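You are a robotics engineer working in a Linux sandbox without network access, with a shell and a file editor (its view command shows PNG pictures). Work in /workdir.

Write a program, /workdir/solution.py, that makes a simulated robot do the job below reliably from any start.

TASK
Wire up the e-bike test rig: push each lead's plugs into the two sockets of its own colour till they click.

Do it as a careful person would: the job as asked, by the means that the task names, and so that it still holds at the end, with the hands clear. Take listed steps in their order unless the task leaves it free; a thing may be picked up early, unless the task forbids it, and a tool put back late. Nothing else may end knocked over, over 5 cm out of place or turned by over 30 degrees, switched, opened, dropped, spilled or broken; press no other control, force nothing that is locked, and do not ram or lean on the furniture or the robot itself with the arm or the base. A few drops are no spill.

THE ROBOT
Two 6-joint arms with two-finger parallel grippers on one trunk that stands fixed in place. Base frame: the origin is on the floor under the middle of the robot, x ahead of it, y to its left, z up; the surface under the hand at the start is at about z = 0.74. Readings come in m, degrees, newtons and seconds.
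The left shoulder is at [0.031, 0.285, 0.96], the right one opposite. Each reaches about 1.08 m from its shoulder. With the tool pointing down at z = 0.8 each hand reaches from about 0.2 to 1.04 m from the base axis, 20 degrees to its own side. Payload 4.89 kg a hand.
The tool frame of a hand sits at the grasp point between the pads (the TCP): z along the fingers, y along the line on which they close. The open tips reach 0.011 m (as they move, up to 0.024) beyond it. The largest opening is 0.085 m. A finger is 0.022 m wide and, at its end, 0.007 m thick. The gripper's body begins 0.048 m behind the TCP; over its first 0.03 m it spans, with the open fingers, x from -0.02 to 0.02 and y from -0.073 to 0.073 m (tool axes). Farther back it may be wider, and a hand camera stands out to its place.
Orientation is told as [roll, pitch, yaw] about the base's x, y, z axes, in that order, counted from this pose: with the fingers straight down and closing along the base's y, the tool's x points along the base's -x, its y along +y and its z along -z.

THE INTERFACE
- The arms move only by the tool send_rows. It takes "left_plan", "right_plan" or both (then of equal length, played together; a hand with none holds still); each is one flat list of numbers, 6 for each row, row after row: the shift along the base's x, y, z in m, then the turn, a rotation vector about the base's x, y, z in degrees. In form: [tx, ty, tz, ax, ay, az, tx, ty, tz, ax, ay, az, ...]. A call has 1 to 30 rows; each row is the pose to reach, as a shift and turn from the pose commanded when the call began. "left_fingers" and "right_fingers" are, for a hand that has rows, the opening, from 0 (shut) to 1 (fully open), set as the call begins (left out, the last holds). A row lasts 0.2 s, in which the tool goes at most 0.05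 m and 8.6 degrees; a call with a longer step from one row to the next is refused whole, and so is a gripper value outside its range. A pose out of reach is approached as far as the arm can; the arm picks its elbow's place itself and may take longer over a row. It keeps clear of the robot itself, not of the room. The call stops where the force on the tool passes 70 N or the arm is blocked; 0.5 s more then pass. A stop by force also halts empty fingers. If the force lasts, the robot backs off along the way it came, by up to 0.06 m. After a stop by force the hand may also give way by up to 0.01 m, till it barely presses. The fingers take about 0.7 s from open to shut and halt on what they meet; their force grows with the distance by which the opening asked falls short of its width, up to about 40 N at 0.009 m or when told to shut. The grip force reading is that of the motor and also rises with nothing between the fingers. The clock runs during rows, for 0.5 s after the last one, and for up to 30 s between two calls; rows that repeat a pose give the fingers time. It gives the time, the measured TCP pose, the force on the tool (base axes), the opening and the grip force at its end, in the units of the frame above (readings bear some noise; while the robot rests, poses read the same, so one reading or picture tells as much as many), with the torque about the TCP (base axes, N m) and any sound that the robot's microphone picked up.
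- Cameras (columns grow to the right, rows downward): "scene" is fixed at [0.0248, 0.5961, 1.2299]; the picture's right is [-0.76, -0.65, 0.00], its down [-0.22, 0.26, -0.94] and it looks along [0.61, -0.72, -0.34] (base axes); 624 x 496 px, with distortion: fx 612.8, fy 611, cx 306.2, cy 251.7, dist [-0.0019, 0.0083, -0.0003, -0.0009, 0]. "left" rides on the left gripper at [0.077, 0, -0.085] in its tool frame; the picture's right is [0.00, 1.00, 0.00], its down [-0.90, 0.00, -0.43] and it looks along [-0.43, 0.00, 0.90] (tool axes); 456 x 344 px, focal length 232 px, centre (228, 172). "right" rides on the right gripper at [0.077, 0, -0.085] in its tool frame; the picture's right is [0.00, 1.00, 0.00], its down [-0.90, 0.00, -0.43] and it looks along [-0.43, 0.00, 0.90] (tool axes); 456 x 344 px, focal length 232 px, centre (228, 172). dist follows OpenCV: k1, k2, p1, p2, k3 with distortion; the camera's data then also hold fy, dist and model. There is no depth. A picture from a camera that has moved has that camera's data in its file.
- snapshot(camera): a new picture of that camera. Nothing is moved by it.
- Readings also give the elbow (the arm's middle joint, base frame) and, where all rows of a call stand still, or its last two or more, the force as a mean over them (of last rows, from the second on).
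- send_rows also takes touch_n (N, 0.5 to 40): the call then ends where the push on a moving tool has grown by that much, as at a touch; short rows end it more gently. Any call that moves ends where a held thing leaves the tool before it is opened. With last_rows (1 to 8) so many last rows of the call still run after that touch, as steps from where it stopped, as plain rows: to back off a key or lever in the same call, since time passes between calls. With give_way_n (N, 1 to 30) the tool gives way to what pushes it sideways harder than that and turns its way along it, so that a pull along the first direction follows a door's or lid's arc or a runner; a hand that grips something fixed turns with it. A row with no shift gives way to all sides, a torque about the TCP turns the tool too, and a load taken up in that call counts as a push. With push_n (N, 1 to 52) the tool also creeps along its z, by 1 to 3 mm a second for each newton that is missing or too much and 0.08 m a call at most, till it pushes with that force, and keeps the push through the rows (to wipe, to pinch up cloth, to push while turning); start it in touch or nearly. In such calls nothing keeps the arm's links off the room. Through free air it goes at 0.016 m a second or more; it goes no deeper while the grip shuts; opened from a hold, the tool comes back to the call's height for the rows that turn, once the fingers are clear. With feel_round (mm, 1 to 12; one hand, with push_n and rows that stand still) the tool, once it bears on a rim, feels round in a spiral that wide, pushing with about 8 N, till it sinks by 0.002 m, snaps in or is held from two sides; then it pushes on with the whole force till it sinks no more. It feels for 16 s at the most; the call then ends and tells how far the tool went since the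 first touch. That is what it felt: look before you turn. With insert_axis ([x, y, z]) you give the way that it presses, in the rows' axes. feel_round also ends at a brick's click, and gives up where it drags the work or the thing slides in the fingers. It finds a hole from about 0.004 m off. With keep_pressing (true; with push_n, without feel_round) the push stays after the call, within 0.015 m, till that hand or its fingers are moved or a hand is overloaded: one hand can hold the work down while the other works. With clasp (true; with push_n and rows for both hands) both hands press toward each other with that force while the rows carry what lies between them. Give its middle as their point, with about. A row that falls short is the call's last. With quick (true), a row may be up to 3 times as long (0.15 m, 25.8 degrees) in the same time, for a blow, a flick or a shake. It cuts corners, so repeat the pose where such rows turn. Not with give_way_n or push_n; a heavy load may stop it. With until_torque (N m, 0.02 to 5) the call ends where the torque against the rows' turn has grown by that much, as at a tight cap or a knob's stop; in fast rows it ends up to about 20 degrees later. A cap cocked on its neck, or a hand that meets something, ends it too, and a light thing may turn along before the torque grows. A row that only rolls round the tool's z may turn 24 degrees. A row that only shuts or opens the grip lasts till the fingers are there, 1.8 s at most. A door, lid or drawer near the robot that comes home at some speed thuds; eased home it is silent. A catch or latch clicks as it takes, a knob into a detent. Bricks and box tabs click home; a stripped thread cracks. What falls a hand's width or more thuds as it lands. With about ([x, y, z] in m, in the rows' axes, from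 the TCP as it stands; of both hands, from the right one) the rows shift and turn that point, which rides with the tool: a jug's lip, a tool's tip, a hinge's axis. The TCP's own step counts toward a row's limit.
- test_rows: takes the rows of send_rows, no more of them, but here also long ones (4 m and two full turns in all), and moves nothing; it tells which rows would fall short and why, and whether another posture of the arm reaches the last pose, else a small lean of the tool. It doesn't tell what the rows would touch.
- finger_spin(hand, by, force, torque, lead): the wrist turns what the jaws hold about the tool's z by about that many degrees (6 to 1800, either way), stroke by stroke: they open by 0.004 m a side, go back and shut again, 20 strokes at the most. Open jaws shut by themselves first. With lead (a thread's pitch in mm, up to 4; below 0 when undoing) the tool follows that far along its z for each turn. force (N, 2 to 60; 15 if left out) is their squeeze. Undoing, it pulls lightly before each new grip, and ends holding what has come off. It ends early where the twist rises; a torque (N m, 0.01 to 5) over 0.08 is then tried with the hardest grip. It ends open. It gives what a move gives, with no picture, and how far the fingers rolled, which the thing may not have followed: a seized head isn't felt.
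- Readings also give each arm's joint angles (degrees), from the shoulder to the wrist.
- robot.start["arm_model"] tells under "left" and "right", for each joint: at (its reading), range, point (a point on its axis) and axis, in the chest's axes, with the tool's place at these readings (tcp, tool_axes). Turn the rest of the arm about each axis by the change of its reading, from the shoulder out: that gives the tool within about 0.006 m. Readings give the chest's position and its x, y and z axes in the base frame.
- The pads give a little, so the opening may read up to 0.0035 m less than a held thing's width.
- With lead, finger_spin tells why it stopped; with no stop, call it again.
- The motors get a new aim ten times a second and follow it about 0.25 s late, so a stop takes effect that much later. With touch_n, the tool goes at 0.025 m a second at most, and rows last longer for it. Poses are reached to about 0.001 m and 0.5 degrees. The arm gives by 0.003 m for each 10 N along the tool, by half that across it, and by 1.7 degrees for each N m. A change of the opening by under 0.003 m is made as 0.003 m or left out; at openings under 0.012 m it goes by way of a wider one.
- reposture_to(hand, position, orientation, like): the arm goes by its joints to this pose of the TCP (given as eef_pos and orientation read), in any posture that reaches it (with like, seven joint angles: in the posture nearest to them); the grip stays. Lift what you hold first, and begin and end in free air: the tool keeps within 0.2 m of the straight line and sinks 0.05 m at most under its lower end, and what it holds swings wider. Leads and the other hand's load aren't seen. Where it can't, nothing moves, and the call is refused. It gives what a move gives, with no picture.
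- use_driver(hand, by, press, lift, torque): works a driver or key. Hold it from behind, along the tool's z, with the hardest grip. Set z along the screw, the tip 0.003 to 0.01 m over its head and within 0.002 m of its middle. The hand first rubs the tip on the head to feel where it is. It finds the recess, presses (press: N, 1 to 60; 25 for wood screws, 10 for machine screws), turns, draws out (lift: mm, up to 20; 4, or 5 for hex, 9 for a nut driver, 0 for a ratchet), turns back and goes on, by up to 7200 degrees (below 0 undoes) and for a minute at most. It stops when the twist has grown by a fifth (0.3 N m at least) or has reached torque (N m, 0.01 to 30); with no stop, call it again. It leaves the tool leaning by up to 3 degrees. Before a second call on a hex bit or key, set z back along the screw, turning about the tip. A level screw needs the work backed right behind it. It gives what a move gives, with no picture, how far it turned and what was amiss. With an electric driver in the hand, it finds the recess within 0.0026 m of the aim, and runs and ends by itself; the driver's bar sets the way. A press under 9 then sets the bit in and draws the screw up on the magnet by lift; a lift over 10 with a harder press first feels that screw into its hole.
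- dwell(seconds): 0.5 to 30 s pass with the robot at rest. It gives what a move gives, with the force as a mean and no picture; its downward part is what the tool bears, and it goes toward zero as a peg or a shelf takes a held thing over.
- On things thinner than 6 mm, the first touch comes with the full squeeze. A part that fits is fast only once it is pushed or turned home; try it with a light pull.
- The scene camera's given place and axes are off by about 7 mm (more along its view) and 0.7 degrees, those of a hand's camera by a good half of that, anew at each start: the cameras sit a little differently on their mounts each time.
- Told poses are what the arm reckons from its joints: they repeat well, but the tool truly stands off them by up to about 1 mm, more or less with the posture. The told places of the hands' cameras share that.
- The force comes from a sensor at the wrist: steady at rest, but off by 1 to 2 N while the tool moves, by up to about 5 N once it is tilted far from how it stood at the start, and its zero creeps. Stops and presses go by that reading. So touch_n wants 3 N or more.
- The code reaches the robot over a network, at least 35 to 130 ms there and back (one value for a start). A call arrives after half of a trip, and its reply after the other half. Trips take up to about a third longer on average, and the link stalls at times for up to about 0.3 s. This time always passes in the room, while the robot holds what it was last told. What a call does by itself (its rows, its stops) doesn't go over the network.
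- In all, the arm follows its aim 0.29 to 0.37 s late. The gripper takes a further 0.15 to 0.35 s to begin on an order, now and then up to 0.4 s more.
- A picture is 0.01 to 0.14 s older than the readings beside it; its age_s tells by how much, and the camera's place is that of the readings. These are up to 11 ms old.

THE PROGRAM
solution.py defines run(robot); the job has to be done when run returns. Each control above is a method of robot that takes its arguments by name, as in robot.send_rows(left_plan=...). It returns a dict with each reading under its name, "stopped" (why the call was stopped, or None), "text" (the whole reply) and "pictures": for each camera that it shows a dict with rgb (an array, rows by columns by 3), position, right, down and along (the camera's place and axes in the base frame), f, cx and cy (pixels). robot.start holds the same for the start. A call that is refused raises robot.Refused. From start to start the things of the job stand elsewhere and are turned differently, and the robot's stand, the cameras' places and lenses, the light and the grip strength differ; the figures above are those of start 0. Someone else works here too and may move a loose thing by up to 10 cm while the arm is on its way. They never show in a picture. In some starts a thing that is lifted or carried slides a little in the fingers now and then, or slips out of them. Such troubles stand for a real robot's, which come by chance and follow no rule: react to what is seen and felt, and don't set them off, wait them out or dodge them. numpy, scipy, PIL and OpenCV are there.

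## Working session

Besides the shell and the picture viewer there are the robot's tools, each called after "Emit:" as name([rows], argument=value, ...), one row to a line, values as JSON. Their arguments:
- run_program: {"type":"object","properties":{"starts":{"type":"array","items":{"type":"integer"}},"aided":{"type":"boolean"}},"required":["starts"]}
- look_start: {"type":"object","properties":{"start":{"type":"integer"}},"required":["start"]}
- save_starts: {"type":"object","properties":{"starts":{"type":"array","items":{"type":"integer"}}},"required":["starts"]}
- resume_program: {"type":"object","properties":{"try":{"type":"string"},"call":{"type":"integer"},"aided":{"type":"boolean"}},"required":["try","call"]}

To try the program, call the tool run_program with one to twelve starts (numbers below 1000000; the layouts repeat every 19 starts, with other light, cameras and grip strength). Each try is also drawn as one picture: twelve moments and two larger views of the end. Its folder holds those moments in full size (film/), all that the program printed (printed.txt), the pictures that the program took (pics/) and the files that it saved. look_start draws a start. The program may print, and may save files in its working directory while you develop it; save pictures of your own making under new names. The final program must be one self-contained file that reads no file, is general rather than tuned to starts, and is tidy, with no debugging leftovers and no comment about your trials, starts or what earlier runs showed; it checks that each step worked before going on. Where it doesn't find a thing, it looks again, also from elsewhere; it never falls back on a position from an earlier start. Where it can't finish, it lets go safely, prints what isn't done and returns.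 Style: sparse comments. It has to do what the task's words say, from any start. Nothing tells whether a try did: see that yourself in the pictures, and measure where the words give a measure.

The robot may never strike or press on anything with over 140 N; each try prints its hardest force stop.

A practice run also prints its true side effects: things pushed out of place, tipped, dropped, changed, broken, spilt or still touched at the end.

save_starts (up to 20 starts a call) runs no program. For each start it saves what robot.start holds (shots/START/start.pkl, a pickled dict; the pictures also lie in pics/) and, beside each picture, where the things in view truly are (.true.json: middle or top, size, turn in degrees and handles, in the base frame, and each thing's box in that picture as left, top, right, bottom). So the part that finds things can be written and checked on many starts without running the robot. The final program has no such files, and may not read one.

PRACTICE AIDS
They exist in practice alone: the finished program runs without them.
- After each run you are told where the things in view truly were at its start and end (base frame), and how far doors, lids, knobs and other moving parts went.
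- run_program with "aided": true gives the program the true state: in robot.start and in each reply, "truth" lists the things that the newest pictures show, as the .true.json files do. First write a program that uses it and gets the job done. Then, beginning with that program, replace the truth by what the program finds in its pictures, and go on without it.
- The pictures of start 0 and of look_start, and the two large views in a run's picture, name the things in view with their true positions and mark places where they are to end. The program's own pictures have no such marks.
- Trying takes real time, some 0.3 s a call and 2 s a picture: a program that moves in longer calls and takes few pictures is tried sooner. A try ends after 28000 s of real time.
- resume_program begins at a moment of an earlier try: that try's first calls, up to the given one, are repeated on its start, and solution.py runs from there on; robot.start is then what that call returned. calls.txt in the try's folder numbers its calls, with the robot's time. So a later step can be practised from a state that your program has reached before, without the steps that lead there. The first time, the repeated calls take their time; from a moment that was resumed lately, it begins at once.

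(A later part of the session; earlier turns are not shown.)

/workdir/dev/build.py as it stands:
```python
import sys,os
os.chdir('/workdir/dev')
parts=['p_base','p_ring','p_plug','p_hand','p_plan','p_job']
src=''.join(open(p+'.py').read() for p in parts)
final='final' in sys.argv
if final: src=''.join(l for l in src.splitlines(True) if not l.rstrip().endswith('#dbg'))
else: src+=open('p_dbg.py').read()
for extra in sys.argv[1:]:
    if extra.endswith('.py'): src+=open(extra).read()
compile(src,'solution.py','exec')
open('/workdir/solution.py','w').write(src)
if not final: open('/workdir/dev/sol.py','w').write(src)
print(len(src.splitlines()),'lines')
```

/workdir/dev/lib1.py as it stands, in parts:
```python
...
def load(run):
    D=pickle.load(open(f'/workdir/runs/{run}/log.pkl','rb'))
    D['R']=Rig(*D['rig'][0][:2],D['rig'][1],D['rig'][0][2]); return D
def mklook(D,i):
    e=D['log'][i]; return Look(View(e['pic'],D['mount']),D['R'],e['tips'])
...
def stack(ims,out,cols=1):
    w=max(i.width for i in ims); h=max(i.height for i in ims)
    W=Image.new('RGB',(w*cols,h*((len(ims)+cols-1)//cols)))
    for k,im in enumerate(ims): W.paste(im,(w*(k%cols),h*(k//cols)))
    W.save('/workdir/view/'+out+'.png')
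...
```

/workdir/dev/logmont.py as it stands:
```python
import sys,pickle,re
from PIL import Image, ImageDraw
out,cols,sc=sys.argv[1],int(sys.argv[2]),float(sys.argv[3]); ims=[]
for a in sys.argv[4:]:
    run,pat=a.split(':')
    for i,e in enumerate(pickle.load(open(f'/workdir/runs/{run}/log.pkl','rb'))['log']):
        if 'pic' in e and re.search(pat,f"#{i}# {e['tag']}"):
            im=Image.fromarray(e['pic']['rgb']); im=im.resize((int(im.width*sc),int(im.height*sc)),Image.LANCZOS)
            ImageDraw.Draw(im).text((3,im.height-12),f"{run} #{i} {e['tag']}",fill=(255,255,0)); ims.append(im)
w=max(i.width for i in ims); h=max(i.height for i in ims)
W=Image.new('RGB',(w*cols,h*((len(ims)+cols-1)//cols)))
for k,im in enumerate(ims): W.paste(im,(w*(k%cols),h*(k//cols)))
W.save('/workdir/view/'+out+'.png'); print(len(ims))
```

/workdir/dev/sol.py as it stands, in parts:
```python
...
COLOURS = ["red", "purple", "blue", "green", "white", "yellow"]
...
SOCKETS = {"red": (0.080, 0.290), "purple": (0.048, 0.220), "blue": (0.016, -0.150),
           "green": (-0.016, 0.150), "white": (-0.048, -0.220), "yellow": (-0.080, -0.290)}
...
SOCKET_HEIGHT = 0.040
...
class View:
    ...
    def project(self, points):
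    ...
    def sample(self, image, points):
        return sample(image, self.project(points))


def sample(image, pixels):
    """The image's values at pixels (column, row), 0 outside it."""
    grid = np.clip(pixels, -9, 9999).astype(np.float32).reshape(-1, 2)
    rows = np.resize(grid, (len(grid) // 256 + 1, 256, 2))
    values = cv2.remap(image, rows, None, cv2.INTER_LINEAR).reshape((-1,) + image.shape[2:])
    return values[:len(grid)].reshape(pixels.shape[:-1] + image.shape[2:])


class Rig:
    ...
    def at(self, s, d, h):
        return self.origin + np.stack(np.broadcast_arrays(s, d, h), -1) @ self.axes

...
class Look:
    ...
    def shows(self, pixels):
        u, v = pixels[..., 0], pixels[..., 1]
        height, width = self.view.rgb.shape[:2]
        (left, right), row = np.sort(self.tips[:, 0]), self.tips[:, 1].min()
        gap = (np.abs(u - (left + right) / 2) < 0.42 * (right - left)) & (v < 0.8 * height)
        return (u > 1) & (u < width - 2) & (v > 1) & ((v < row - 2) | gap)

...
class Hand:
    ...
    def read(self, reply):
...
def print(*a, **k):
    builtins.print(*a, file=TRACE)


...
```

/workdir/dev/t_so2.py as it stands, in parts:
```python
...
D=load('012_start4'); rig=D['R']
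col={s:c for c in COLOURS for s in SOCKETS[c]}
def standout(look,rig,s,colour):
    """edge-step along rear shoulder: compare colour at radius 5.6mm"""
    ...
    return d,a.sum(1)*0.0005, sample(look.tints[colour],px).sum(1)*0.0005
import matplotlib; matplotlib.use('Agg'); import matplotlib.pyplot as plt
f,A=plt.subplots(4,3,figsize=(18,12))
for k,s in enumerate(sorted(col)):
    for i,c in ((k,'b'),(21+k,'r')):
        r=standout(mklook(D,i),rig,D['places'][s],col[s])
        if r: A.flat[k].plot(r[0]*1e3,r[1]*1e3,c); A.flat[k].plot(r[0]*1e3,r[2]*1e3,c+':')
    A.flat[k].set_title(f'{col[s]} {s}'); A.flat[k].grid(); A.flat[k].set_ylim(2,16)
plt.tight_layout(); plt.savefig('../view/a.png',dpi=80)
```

```bash
cd /workdir/dev; python - <<'E'
s=open('t_so2.py').read()
s=s[:s.index('import matplotlib')]+'''
ims=[]
for k,s in enumerate(sorted(col)):
    im=Image.new('RGB',(440,260),(255,255,255)); dr=ImageDraw.Draw(im)
    for x in range(10,51,5): dr.line([((x-8)*10,0),((x-8)*10,260)],fill=(220,220,220)); dr.text(((x-8)*10,248),str(x),fill=0)
    for y in range(2,16,2): dr.line([(0,260-y*16),(440,260-y*16)],fill=(220,220,220))
    for i,c in ((k,(0,0,255)),(21+k,(255,0,0))):
        r=standout(mklook(D,i),rig,D['places'][s],col[s])
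        if r:
            dr.line([((x*1e3-8)*10,260-y*16e3) for x,y in zip(r[0],r[1])],fill=c,width=2)
            dr.line([((x*1e3-8)*10,260-y*16e3) for x,y in zip(r[0],r[2])],fill=tuple(127+v//2 for v in c))
    dr.text((200,2),f'{col[s]} {s}',fill=0); ims.append(im)
stack(ims,'a',4)
'''
open('t_so2.py','w').write(s)
E
python t_so2.py
```

```text
(no output)
```

View /workdir/view/a.png

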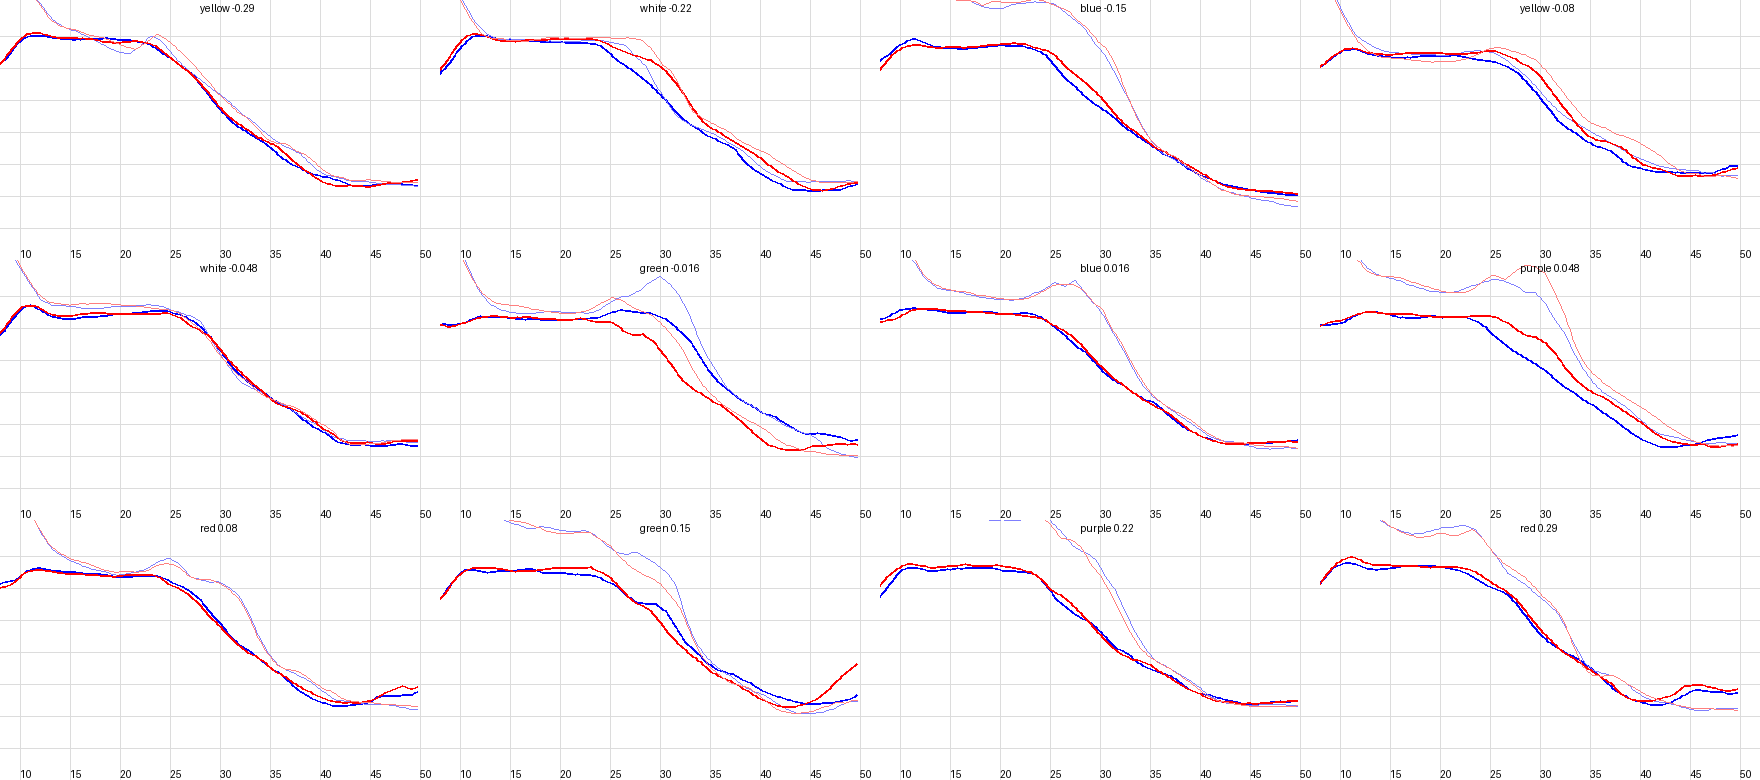

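```bash
cd /workdir/dev; cat > t_so3.py <<'E'
from lib1 import *
D=load('012_start4'); rig=D['R']
col={s:c for c in COLOURS for s in SOCKETS[c]}
def standout(look,rig,s):
    d=np.arange(-0.003,0.0121,0.00025)
    sight=look.view.position-rig.at(s,0,SOCKET_HEIGHT); ls,_,lh=rig.axes@sight
    ang=np.arctan2(ls,lh)+np.radians(np.linspace(-35,35,9))
    px=look.view.project(rig.at(s+0.0061*np.sin(ang),d[:,None],SOCKET_HEIGHT+0.0061*np.cos(ang)))
    P=sample(look.view.rgb.astype(np.float32),px).mean(1)
    fg=P[-6:].mean(0); off=np.linalg.norm(P-fg,axis=1)
    step=off[:-6]-off[6:]
    # last strong step
    k=step.argmax()
    return d[k+3]*1e3, step[k], look.shows(px).all()
S=sorted(col)
print('      ',' '.join('%9s'%(col[s][:3]+'%.0f'%(s*1e3)) for s in S))
for i in list(range(12))+list(range(21,33)):
    look=mklook(D,i); c=float(D['log'][i]['tag'].split()[-1]); row=[]
    for s in S:
        if abs(s-c)>0.11: row.append(' '*9); continue
        x,q,ok=standout(look,rig,D['places'][s]); row.append('%5.1f/%2.0f%s'%(x,q,' ' if ok else '*'))
    print('%6.3f'%c,' '.join(row))
E
python t_so3.py
```

```text
         yel-290   whi-220   blu-150    yel-80    whi-48    gre-16     blu16     pur48     red80    gre150    pur220    red290
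-0.290   0.8/48    4.0/79*                                                                                                    
-0.220   4.5/54*   1.3/68    3.5/29*                                                                                          
-0.150             4.5/74*   1.0/25    4.0/45*   1.3/26*                                                                      
-0.080                       4.5/30*   1.3/27    1.3/39    5.3/27*   5.5/11*                                                  
-0.048                       0.8/22*   1.0/29    1.0/49    5.0/26    5.8/16*   6.3/13*                                        
-0.016                                 0.8/32*   0.8/45    5.0/27    5.5/12    4.5/14*   4.3/11*                              
 0.016                                 0.8/29*   0.8/50*   5.0/28    6.3/14    5.3/15    4.8/14*                              
 0.048                                           1.0/44*   5.0/33*   6.0/13    5.8/15    5.5/11    2.0/43*                    
 0.080                                                     5.0/32*   5.3/14*  -1.7/12    1.0/11    2.8/31*                    
 0.150                                                                         3.3/16*   3.5/34*   1.8/50    3.0/33*          
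 0.220                                                                                             4.0/29*   0.5/19    4.0/33*
 0.290                                                                                                       3.8/31*   0.8/20 
-0.290   0.5/42    2.5/112*                                                                                                    
-0.220   2.3/50*   2.5/128    2.3/33*                                                                                          
-0.150             2.8/127*   1.3/30    3.0/60*   1.3/32*                                                                      
-0.080                       3.8/31*   2.3/53    0.8/42    5.3/14*   6.5/12*                                                  
-0.048                       1.0/28*   2.8/48    1.3/43    6.8/10    4.5/17*   3.8/19*                                        
-0.016                                 2.5/58*   1.0/50    5.8/11    6.0/14    3.3/20*   4.5/13*                              
 0.016                                 2.5/60*   1.0/50*   1.3/ 9    6.0/12    3.3/18    4.5/14*                              
 0.048                                           0.8/46*   5.3/11*   7.0/10    2.8/18    5.0/12    1.0/17*                    
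 0.080                                                     6.3/10*   5.3/13*   3.5/19    9.5/10    2.8/29*                    
 0.150                                                                         3.3/23*   3.0/28*   0.8/30    2.3/33*          
 0.220                                                                                             3.0/27*   0.8/22    2.0/37*
 0.290                                                                                                       3.5/32*   0.3/21 
```

```bash
cd /workdir/dev; python - <<'E'
s=open('t_so3.py').read()
a=s.index("    fg=P[-6:]"); b=s.index("    # last strong")
s=s[:a]+'''    fg=P[-6:].mean(0); bg=np.median(look.view.sample(look.view.rgb,rig.at(s+np.linspace(-0.008,0.008,5),0,SOCKET_HEIGHT+0.0165)),0)
    al=(P-bg)@(fg-bg)/np.sum((fg-bg)**2)
    step=100*(al[6:]-al[:-6])
'''+s[b:]
s=s.replace('>0.11','>0.04')
open('t_so3.py','w').write(s)
E
python t_so3.py
```

```text
         yel-290   whi-220   blu-150    yel-80    whi-48    gre-16     blu16     pur48     red80    gre150    pur220    red290
-0.290   0.8/18                                                                                                               
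-0.220             1.3/21                                                                                                     
-0.150                       1.3/16                                                                                           
-0.080                                 1.5/20    1.3/24                                                                       
-0.048                                 1.3/21    1.0/29    3.5/21                                                             
-0.016                                           0.8/28    3.8/19    1.5/16                                                   
 0.016                                                     3.3/20    1.3/16    2.0/14                                         
 0.048                                                               1.5/14    2.3/14    1.8/20                               
 0.080                                                                         1.8/16    1.8/19                               
 0.150                                                                                             1.8/34                     
 0.220                                                                                                       0.5/14           
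 0.290                                                                                                                 0.8/12 
-0.290   0.5/17                                                                                                               
-0.220             2.5/37                                                                                                     
-0.150                       1.3/17                                                                                           
-0.080                                 2.3/39    0.8/26                                                                       
-0.048                                 2.8/37    1.3/27    2.3/22                                                             
-0.016                                           1.0/31    2.0/22    2.0/15                                                   
 0.016                                                     2.0/20    1.8/15    3.5/28                                         
 0.048                                                               1.3/16    3.5/27    1.5/19                               
 0.080                                                                         3.8/27    1.8/17                               
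 0.150                                                                                             0.8/22                     
 0.220                                                                                                       0.8/14           
 0.290                                                                                                                 0.3/12 
```

```bash
cd /workdir/dev; cat scene.py loc.py t_plan.py; cut -c1-210 ../runs/010_start2/trace.txt | grep -v "push |" | grep -v "held" | head -120
```

```text
from lib1 import *
ims=[]
for a in sys.argv[1:]:
    run,ii=a.split(':'); D=load(run)
    for i in ii.split(','):
        t=time.time(); sc=mkscene(D,int(i)); print(a,i,time.time()-t); ims.append(draw(sc))
stack(ims,'a')
from lib1 import *
ims=[]
for a in sys.argv[1:]:
    run,ii=a.split(':'); D=load(run)
    for i in ii.split(','):
        sc,p=hovered(D,int(i)); g=body_grip(sc,p); im=local_draw(sc,p)
        ImageDraw.Draw(im).text((3,3),f"{run} #{i} {p.colour} cost {g and round(float(g.cost),1)} entry {g and g.entry} lean {g and g.lean} h {D['R'].local(p.centre)[2]*1e3:.1f} p {np.degrees(p.pitch):.0f}",fill=(255,255,255)); ims.append(im)
stack(ims,'a',4)
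from lib1 import *
run,ii=sys.argv[1].split(':'); D=load(run); rig=D['R']
for i in ii.split(','):
    sc=mkscene(D,int(i)); print('--',i)
    opts=[]
    for tr,p,s in rank_openings(sc):
        g=body_grip(sc,p); opts.append((tr+min(g.cost if g else 15,15),p,s,g,tr))
    for c,p,s,g,tr in sorted(opts,key=lambda o:o[0])[:4]: print(p.colour,rig.local(p.centre),round(p.score,2),s,round(tr,1),g and (round(float(g.cost),1),g.entry and round(g.entry*1e3),g.lean))
    c,p,s,g,tr=min(opts,key=lambda o:o[0])
    if not g or g.cost>8:
        t=time.time(); pl=plan_shift(sc,p,lambda p:0); print('shift',pl and (round(pl[0],1),rig.local(pl[1].point),rig.local(pl[2][0])),time.time()-t)
rig [ 0.579 -0.055  0.741] -0.1 mount [0.879 0.201 0.016 0.033 0.473 6.044]
#0 call 22 t29 real 60 seated 0
   red(267,45,6 -24/0 0.94) to 290 [r8 r7 p9 p9 b9 b13 g14 g10 w8 w8 y7 y20] err [-0.6 -0.9  1.1]
   body grip at [0.267 0.045 0.006] lean 15 open 25 aside 0.0 entry None cost 0.0
   short 0.4 width 12.4
#7 call 45 t70 real 153 seated 1
   red(215,47,6 -27/0 0.94) to 80 [r-42 p7 p8 b9 b13 g14 g10 w8 w8 y7 y20] err [-0.6 -1.3  0.1]
   body grip at [0.215 0.047 0.006] lean 15 open 25 aside 0.0 entry None cost 0.0
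   short -0.0 width 12.8
#14 call 67 t114 real 250 seated 2
   yel(-265,138,6 20/0 0.93) to -290 [p22 p8 b9 b13 g14 g10 w8 w8 y7 y20]
   body grip at [-0.265  0.138  0.006] lean 15 open 25 aside 0.0 entry None cost 0.0
   short -0.5 width 12.4
#21 call 93 t158 real 356 seated 3
   yel(-226,152,6 20/0 0.90) to -80 [p22 p8 b8 b13 g17 g9 w7 w7 y-30]
   body grip at [-0.226  0.152  0.006] lean 25 open 19 aside -1.5 entry None cost 12.1
   shift r2.3 cost 2.5 to [-0.256  0.079  0.026] grip at [-0.242  0.191  0.002] lean 15 open 17 aside 0.0 entry None cost 1.3
   short 0.4 width 3.2
#26 call 109 t192 real 433 seated 3
   yel(-248,33,7 -18/10 0.74) to -80 [p22 p8 b9 b13 g17 g10 w7 w7 y-29]
   body grip at [-0.248  0.033  0.007] lean 15 open 19 aside 1.5 entry None cost 14.1
   shift r2.3 cost 4.3 to [-0.255  0.097  0.026] grip at [-0.233  0.09   0.002] lean 15 open 11 aside 0.0 entry None cost 1.9
   short -0.5 width 3.2
#31 call 126 t225 real 507 seated 3
   yel(-256,30,7 -17/7 0.71) to -80 [p22 p8 b8 b13 g17 g9 w7 w7 y-29]
   body grip at [-0.256  0.03   0.007] lean 15 open 19 aside 1.5 entry None cost 14.3
   shift r2.3 cost 4.5 to [-0.264  0.105  0.026] grip at [-0.242  0.101  0.002] lean 15 open 17 aside 0.0 entry None cost 2.2
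   short 0.2 width 3.2
#36 call 143 t258 real 581 seated 3
   yel(-254,29,6 -17/6 0.69) to -80 [p22 p8 b9 b13 g17 g10 w7 w7 y-27]
   body grip at [-0.254  0.029  0.006] lean 35 open 19 aside 1.5 entry None cost 14.0
   shift r2.3 cost 4.3 to [-0.218  0.135  0.026] grip at [-0.248  0.129  0.002] lean 15 open 17 aside 0.0 entry None cost 3.0
   short -0.1 width 3.6
#41 call 159 t291 real 662 seated 3
   yel(-190,41,10 4/9 0.76) to -80 [p22 p8 b9 b13 g17 g10 w22 w21 y-28]
   body grip at [-0.19   0.041  0.01 ] lean 15 open 19 aside -1.5 entry None cost 15.8
   shift r2.3 cost 3.2 to [-0.268  0.105  0.026] grip at [-0.21   0.115  0.002] lean 15 open 11 aside -1.5 entry None cost 2.5
   short 0.1 width 3.6
#46 call 175 t323 real 736 seated 3
   yel(-243,37,11 -19/6 0.82) to -80 [p22 p8 b9 b13 g17 g10 w21 w21 y-29]
   body grip at [-0.243  0.037  0.011] lean 15 open 25 aside 0.0 entry None cost 0.0
   short 0.1 width 12.8
   !! t359 touch F [-0.9, -0.6, 0.5]
#54 call 199 t371 real 867 seated 3
   yel(-150,70,6 23/0 0.89) to -80 [p22 p8 b9 b13 g17 g10 w21 w22 y-28]
   body grip at [-0.15   0.07   0.006] lean 15 open 19 aside 1.5 entry None cost 17.7
   shift r2.3 cost 5.4 to [-0.225  0.131  0.026] grip at [-0.213  0.147  0.002] lean 35 open 11 aside 0.0 entry -4 cost 4.8
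   !! t381 out of reach F [-1.6, -0.5, -1.3]
   !! t382 out of reach F [-1.4, -0.2, -1.4]
   !! t383 out of reach F [-1.8, -0.6, -1.1]
   !! t384 out of reach F [-1.5, -0.4, -1.2]
   short 0.0 width 3.2
#59 call 221 t408 real 946 seated 3
   yel(-147,57,6 27/0 0.89) to -80 [p22 p8 b9 b13 g17 g10 w21 w22 y-28]
   body grip at [-0.147  0.057  0.006] lean 15 open 19 aside 1.5 entry None cost 17.0
   shift r2.3 cost 5.0 to [-0.221  0.138  0.027] grip at [-0.212  0.134  0.002] lean 25 open 11 aside 0.0 entry -4 cost 4.6
   short -0.2 width 3.2
#64 call 240 t443 real 1023 seated 3
   yel(-146,62,6 29/1 0.85) to -80 [p22 p8 b9 b13 g17 g10 w21 w22 y-28]
   body grip at [-0.146  0.062  0.006] lean 15 open 19 aside 1.5 entry None cost 15.4
   shift r2.3 cost 9.4 to [-0.217  0.137  0.026] grip at [-0.207  0.134  0.002] lean 35 open 11 aside -1.5 entry -8 cost 9.0
   short -0.2 width 3.2
#69 call 259 t479 real 1103 seated 3
   yel(-142,66,6 29/0 0.85) to -80 [p22 p8 b9 b13 g17 g10 w22 w21 y-29]
   body grip at [-0.142  0.066  0.006] lean 25 open 19 aside 1.5 entry None cost 13.1
   shift r2.3 cost 13.4 to [-0.218  0.134  0.026] grip at [-0.205  0.136  0.002] lean 35 open 11 aside -1.5 entry -4 cost 13.0
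   !! t500 touch F [-1.1, -0.3, 0.8]
   short 2.8 width 0.0
#74 call 279 t515 real 1187 seated 3
   yel(-145,65,6 25/1 0.83) to -80 [p22 p8 b9 b13 g17 g10 w22 w22 y-29]
   body grip at [-0.145  0.065  0.006] lean 15 open 19 aside 1.5 entry None cost 13.5
   shift r6.3 cost 14.2 to [-0.124  0.101  0.026] grip at [-0.145  0.065  0.006] lean 15 open 19 aside 1.5 entry None cost 13.5
   !! t532 touch F [-0.2, -0.5, 0.1]
   blocked, short 5.6
#80 call 297 t543 real 1243 seated 3
   yel(-145,65,6 26/0 0.85) to -80 [p22 p8 b9 b13 g17 g10 w22 w22 y-25]
   body grip at [-0.145  0.065  0.006] lean 15 open 19 aside 1.5 entry None cost 13.5
   shift r2.3 cost 17.4 to [-0.218  0.133  0.026] grip at [-0.204  0.138  0.002] lean 35 open 11 aside -1.5 entry -8 cost 16.9
   short -0.1 width 3.2
#85 call 316 t579 real 1321 seated 3
   yel(-138,66,6 35/0 0.86) to -80 [p22 p8 b9 b13 g17 g10 w22 w22 y-26]
   body grip at [-0.138  0.066  0.006] lean 15 open 19 aside 1.5 entry None cost 12.0
   shift r6.3 cost 16.7 to [-0.124  0.101  0.026] grip at [-0.138  0.066  0.006] lean 15 open 19 aside 1.5 entry None cost 16.0
   short 0.2 width 12.8
#90 call 332 t609 real 1377 seated 3
   yel(-121,96,7 48/-1 0.94) to -80 [p22 p8 b9 b13 g17 g10 w22 w22 y-43]
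   body grip at [-0.121  0.096  0.007] lean 15 open 25 aside 0.0 entry None cost 0.0
   short -0.0 width 13.2
#97 call 357 t653 real 1466 seated 4
   pur(152,27,7 3/1 0.93) to 220 [p22 p8 b9 b13 g19 g10 w22 w22] err [-0.9 -0.6  1.8]
   body grip at [0.152 0.027 0.007] lean 15 open 25 aside 0.0 entry None cost 0.0
   short -0.5 width 12.4
#104 call 382 t694 real 1579 seated 5
   pur(115,24,7 -22/1 0.92) to 48 [p-44 b8 b16 g16 g6 w21 w20] err [-0.7 -0.5  2.1]
   body grip at [0.115 0.024 0.007] lean 15 open 19 aside -1.5 entry None cost 0.2
   short -0.0 width 12.4
#111 call 407 t737 real 1690 seated 6
   gre(-38,60,6 -4/-1 0.95) to 150 [b8 b31 g16 g6 w21 w20] err [-1.1  0.3  1.1]
   body grip at [-0.038  0.06   0.006] lean 15 open 25 aside 0.0 entry None cost 0.0
   short 0.5 width 12.4
#118 call 432 t783 real 1816 seated 7
   gre(-10,86,8 -58/-2 0.95) to -16 [b22 b32 g-30 w20 w20] err [ 0.1 -1.   0.3]
   body grip at [-0.01   0.086  0.008] lean 15 open 19 aside -1.5 entry None cost 15.0
   shift r2.3 cost 6.1 to [0.132 0.106 0.026] grip at [0.046 0.122 0.002] lean 35 open 11 aside 0.0 entry None cost 2.6
   short -0.5 width 2.8
#123 call 449 t814 real 1906 seated 7
   gre(75,45,7 -32/0 0.93) to -16 [b27 b30 g-16 w22 w22] err [-0.4 -0.4  0.3]
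   body grip at [0.075 0.045 0.007] lean 25 open 19 aside -1.5 entry -40 cost 29.2
   shift r2.3 cost 20.5 to [0.065 0.11  0.026] grip at [0.1   0.087 0.002] lean 35 open 11 aside -1.5 entry -16 cost 16.1
   !! t832 touch F [-0.7, -0.1, 1.4]
   short 2.4 width 0.0
#128 call 468 t846 real 2002 seated 7
   gre(77,49,7 -35/0 0.92) to -16 [b26 b29 g-17 w21 w22] err [ 0.5 -0.6  0.6]
   body grip at [0.077 0.049 0.007] lean 25 open 19 aside 1.5 entry -40 cost 27.9
   shift r2.3 cost 11.5 to [0.086 0.157 0.027] grip at [0.127 0.138 0.002] lean 25 open 11 aside 1.5 entry -32 cost 6.8
   short -0.1 width 3.2
#133 call 487 t880 real 2095 seated 7
   gre(41,104,7 -67/-1 0.95) to -16 [b26 b30 g-41 w22 w22] err [-0.4 -0.6  0.6]
   body grip at [0.041 0.104 0.007] lean 15 open 25 aside 0.0 entry None cost 0.0
   short -0.0 width 12.8
```

```bash
cd /workdir/dev; python build.py; python logmont.py b 4 1 '010_start2:#(0|1|2|3|21|22|23|24|118|119|120|121)#'; python scene.py 010_start2:0,21,118
```

```text
1130 lines
12
010_start2:0,21,118 0 5.045414924621582
010_start2:0,21,118 21 4.321224927902222
010_start2:0,21,118 118 2.5876359939575195
```

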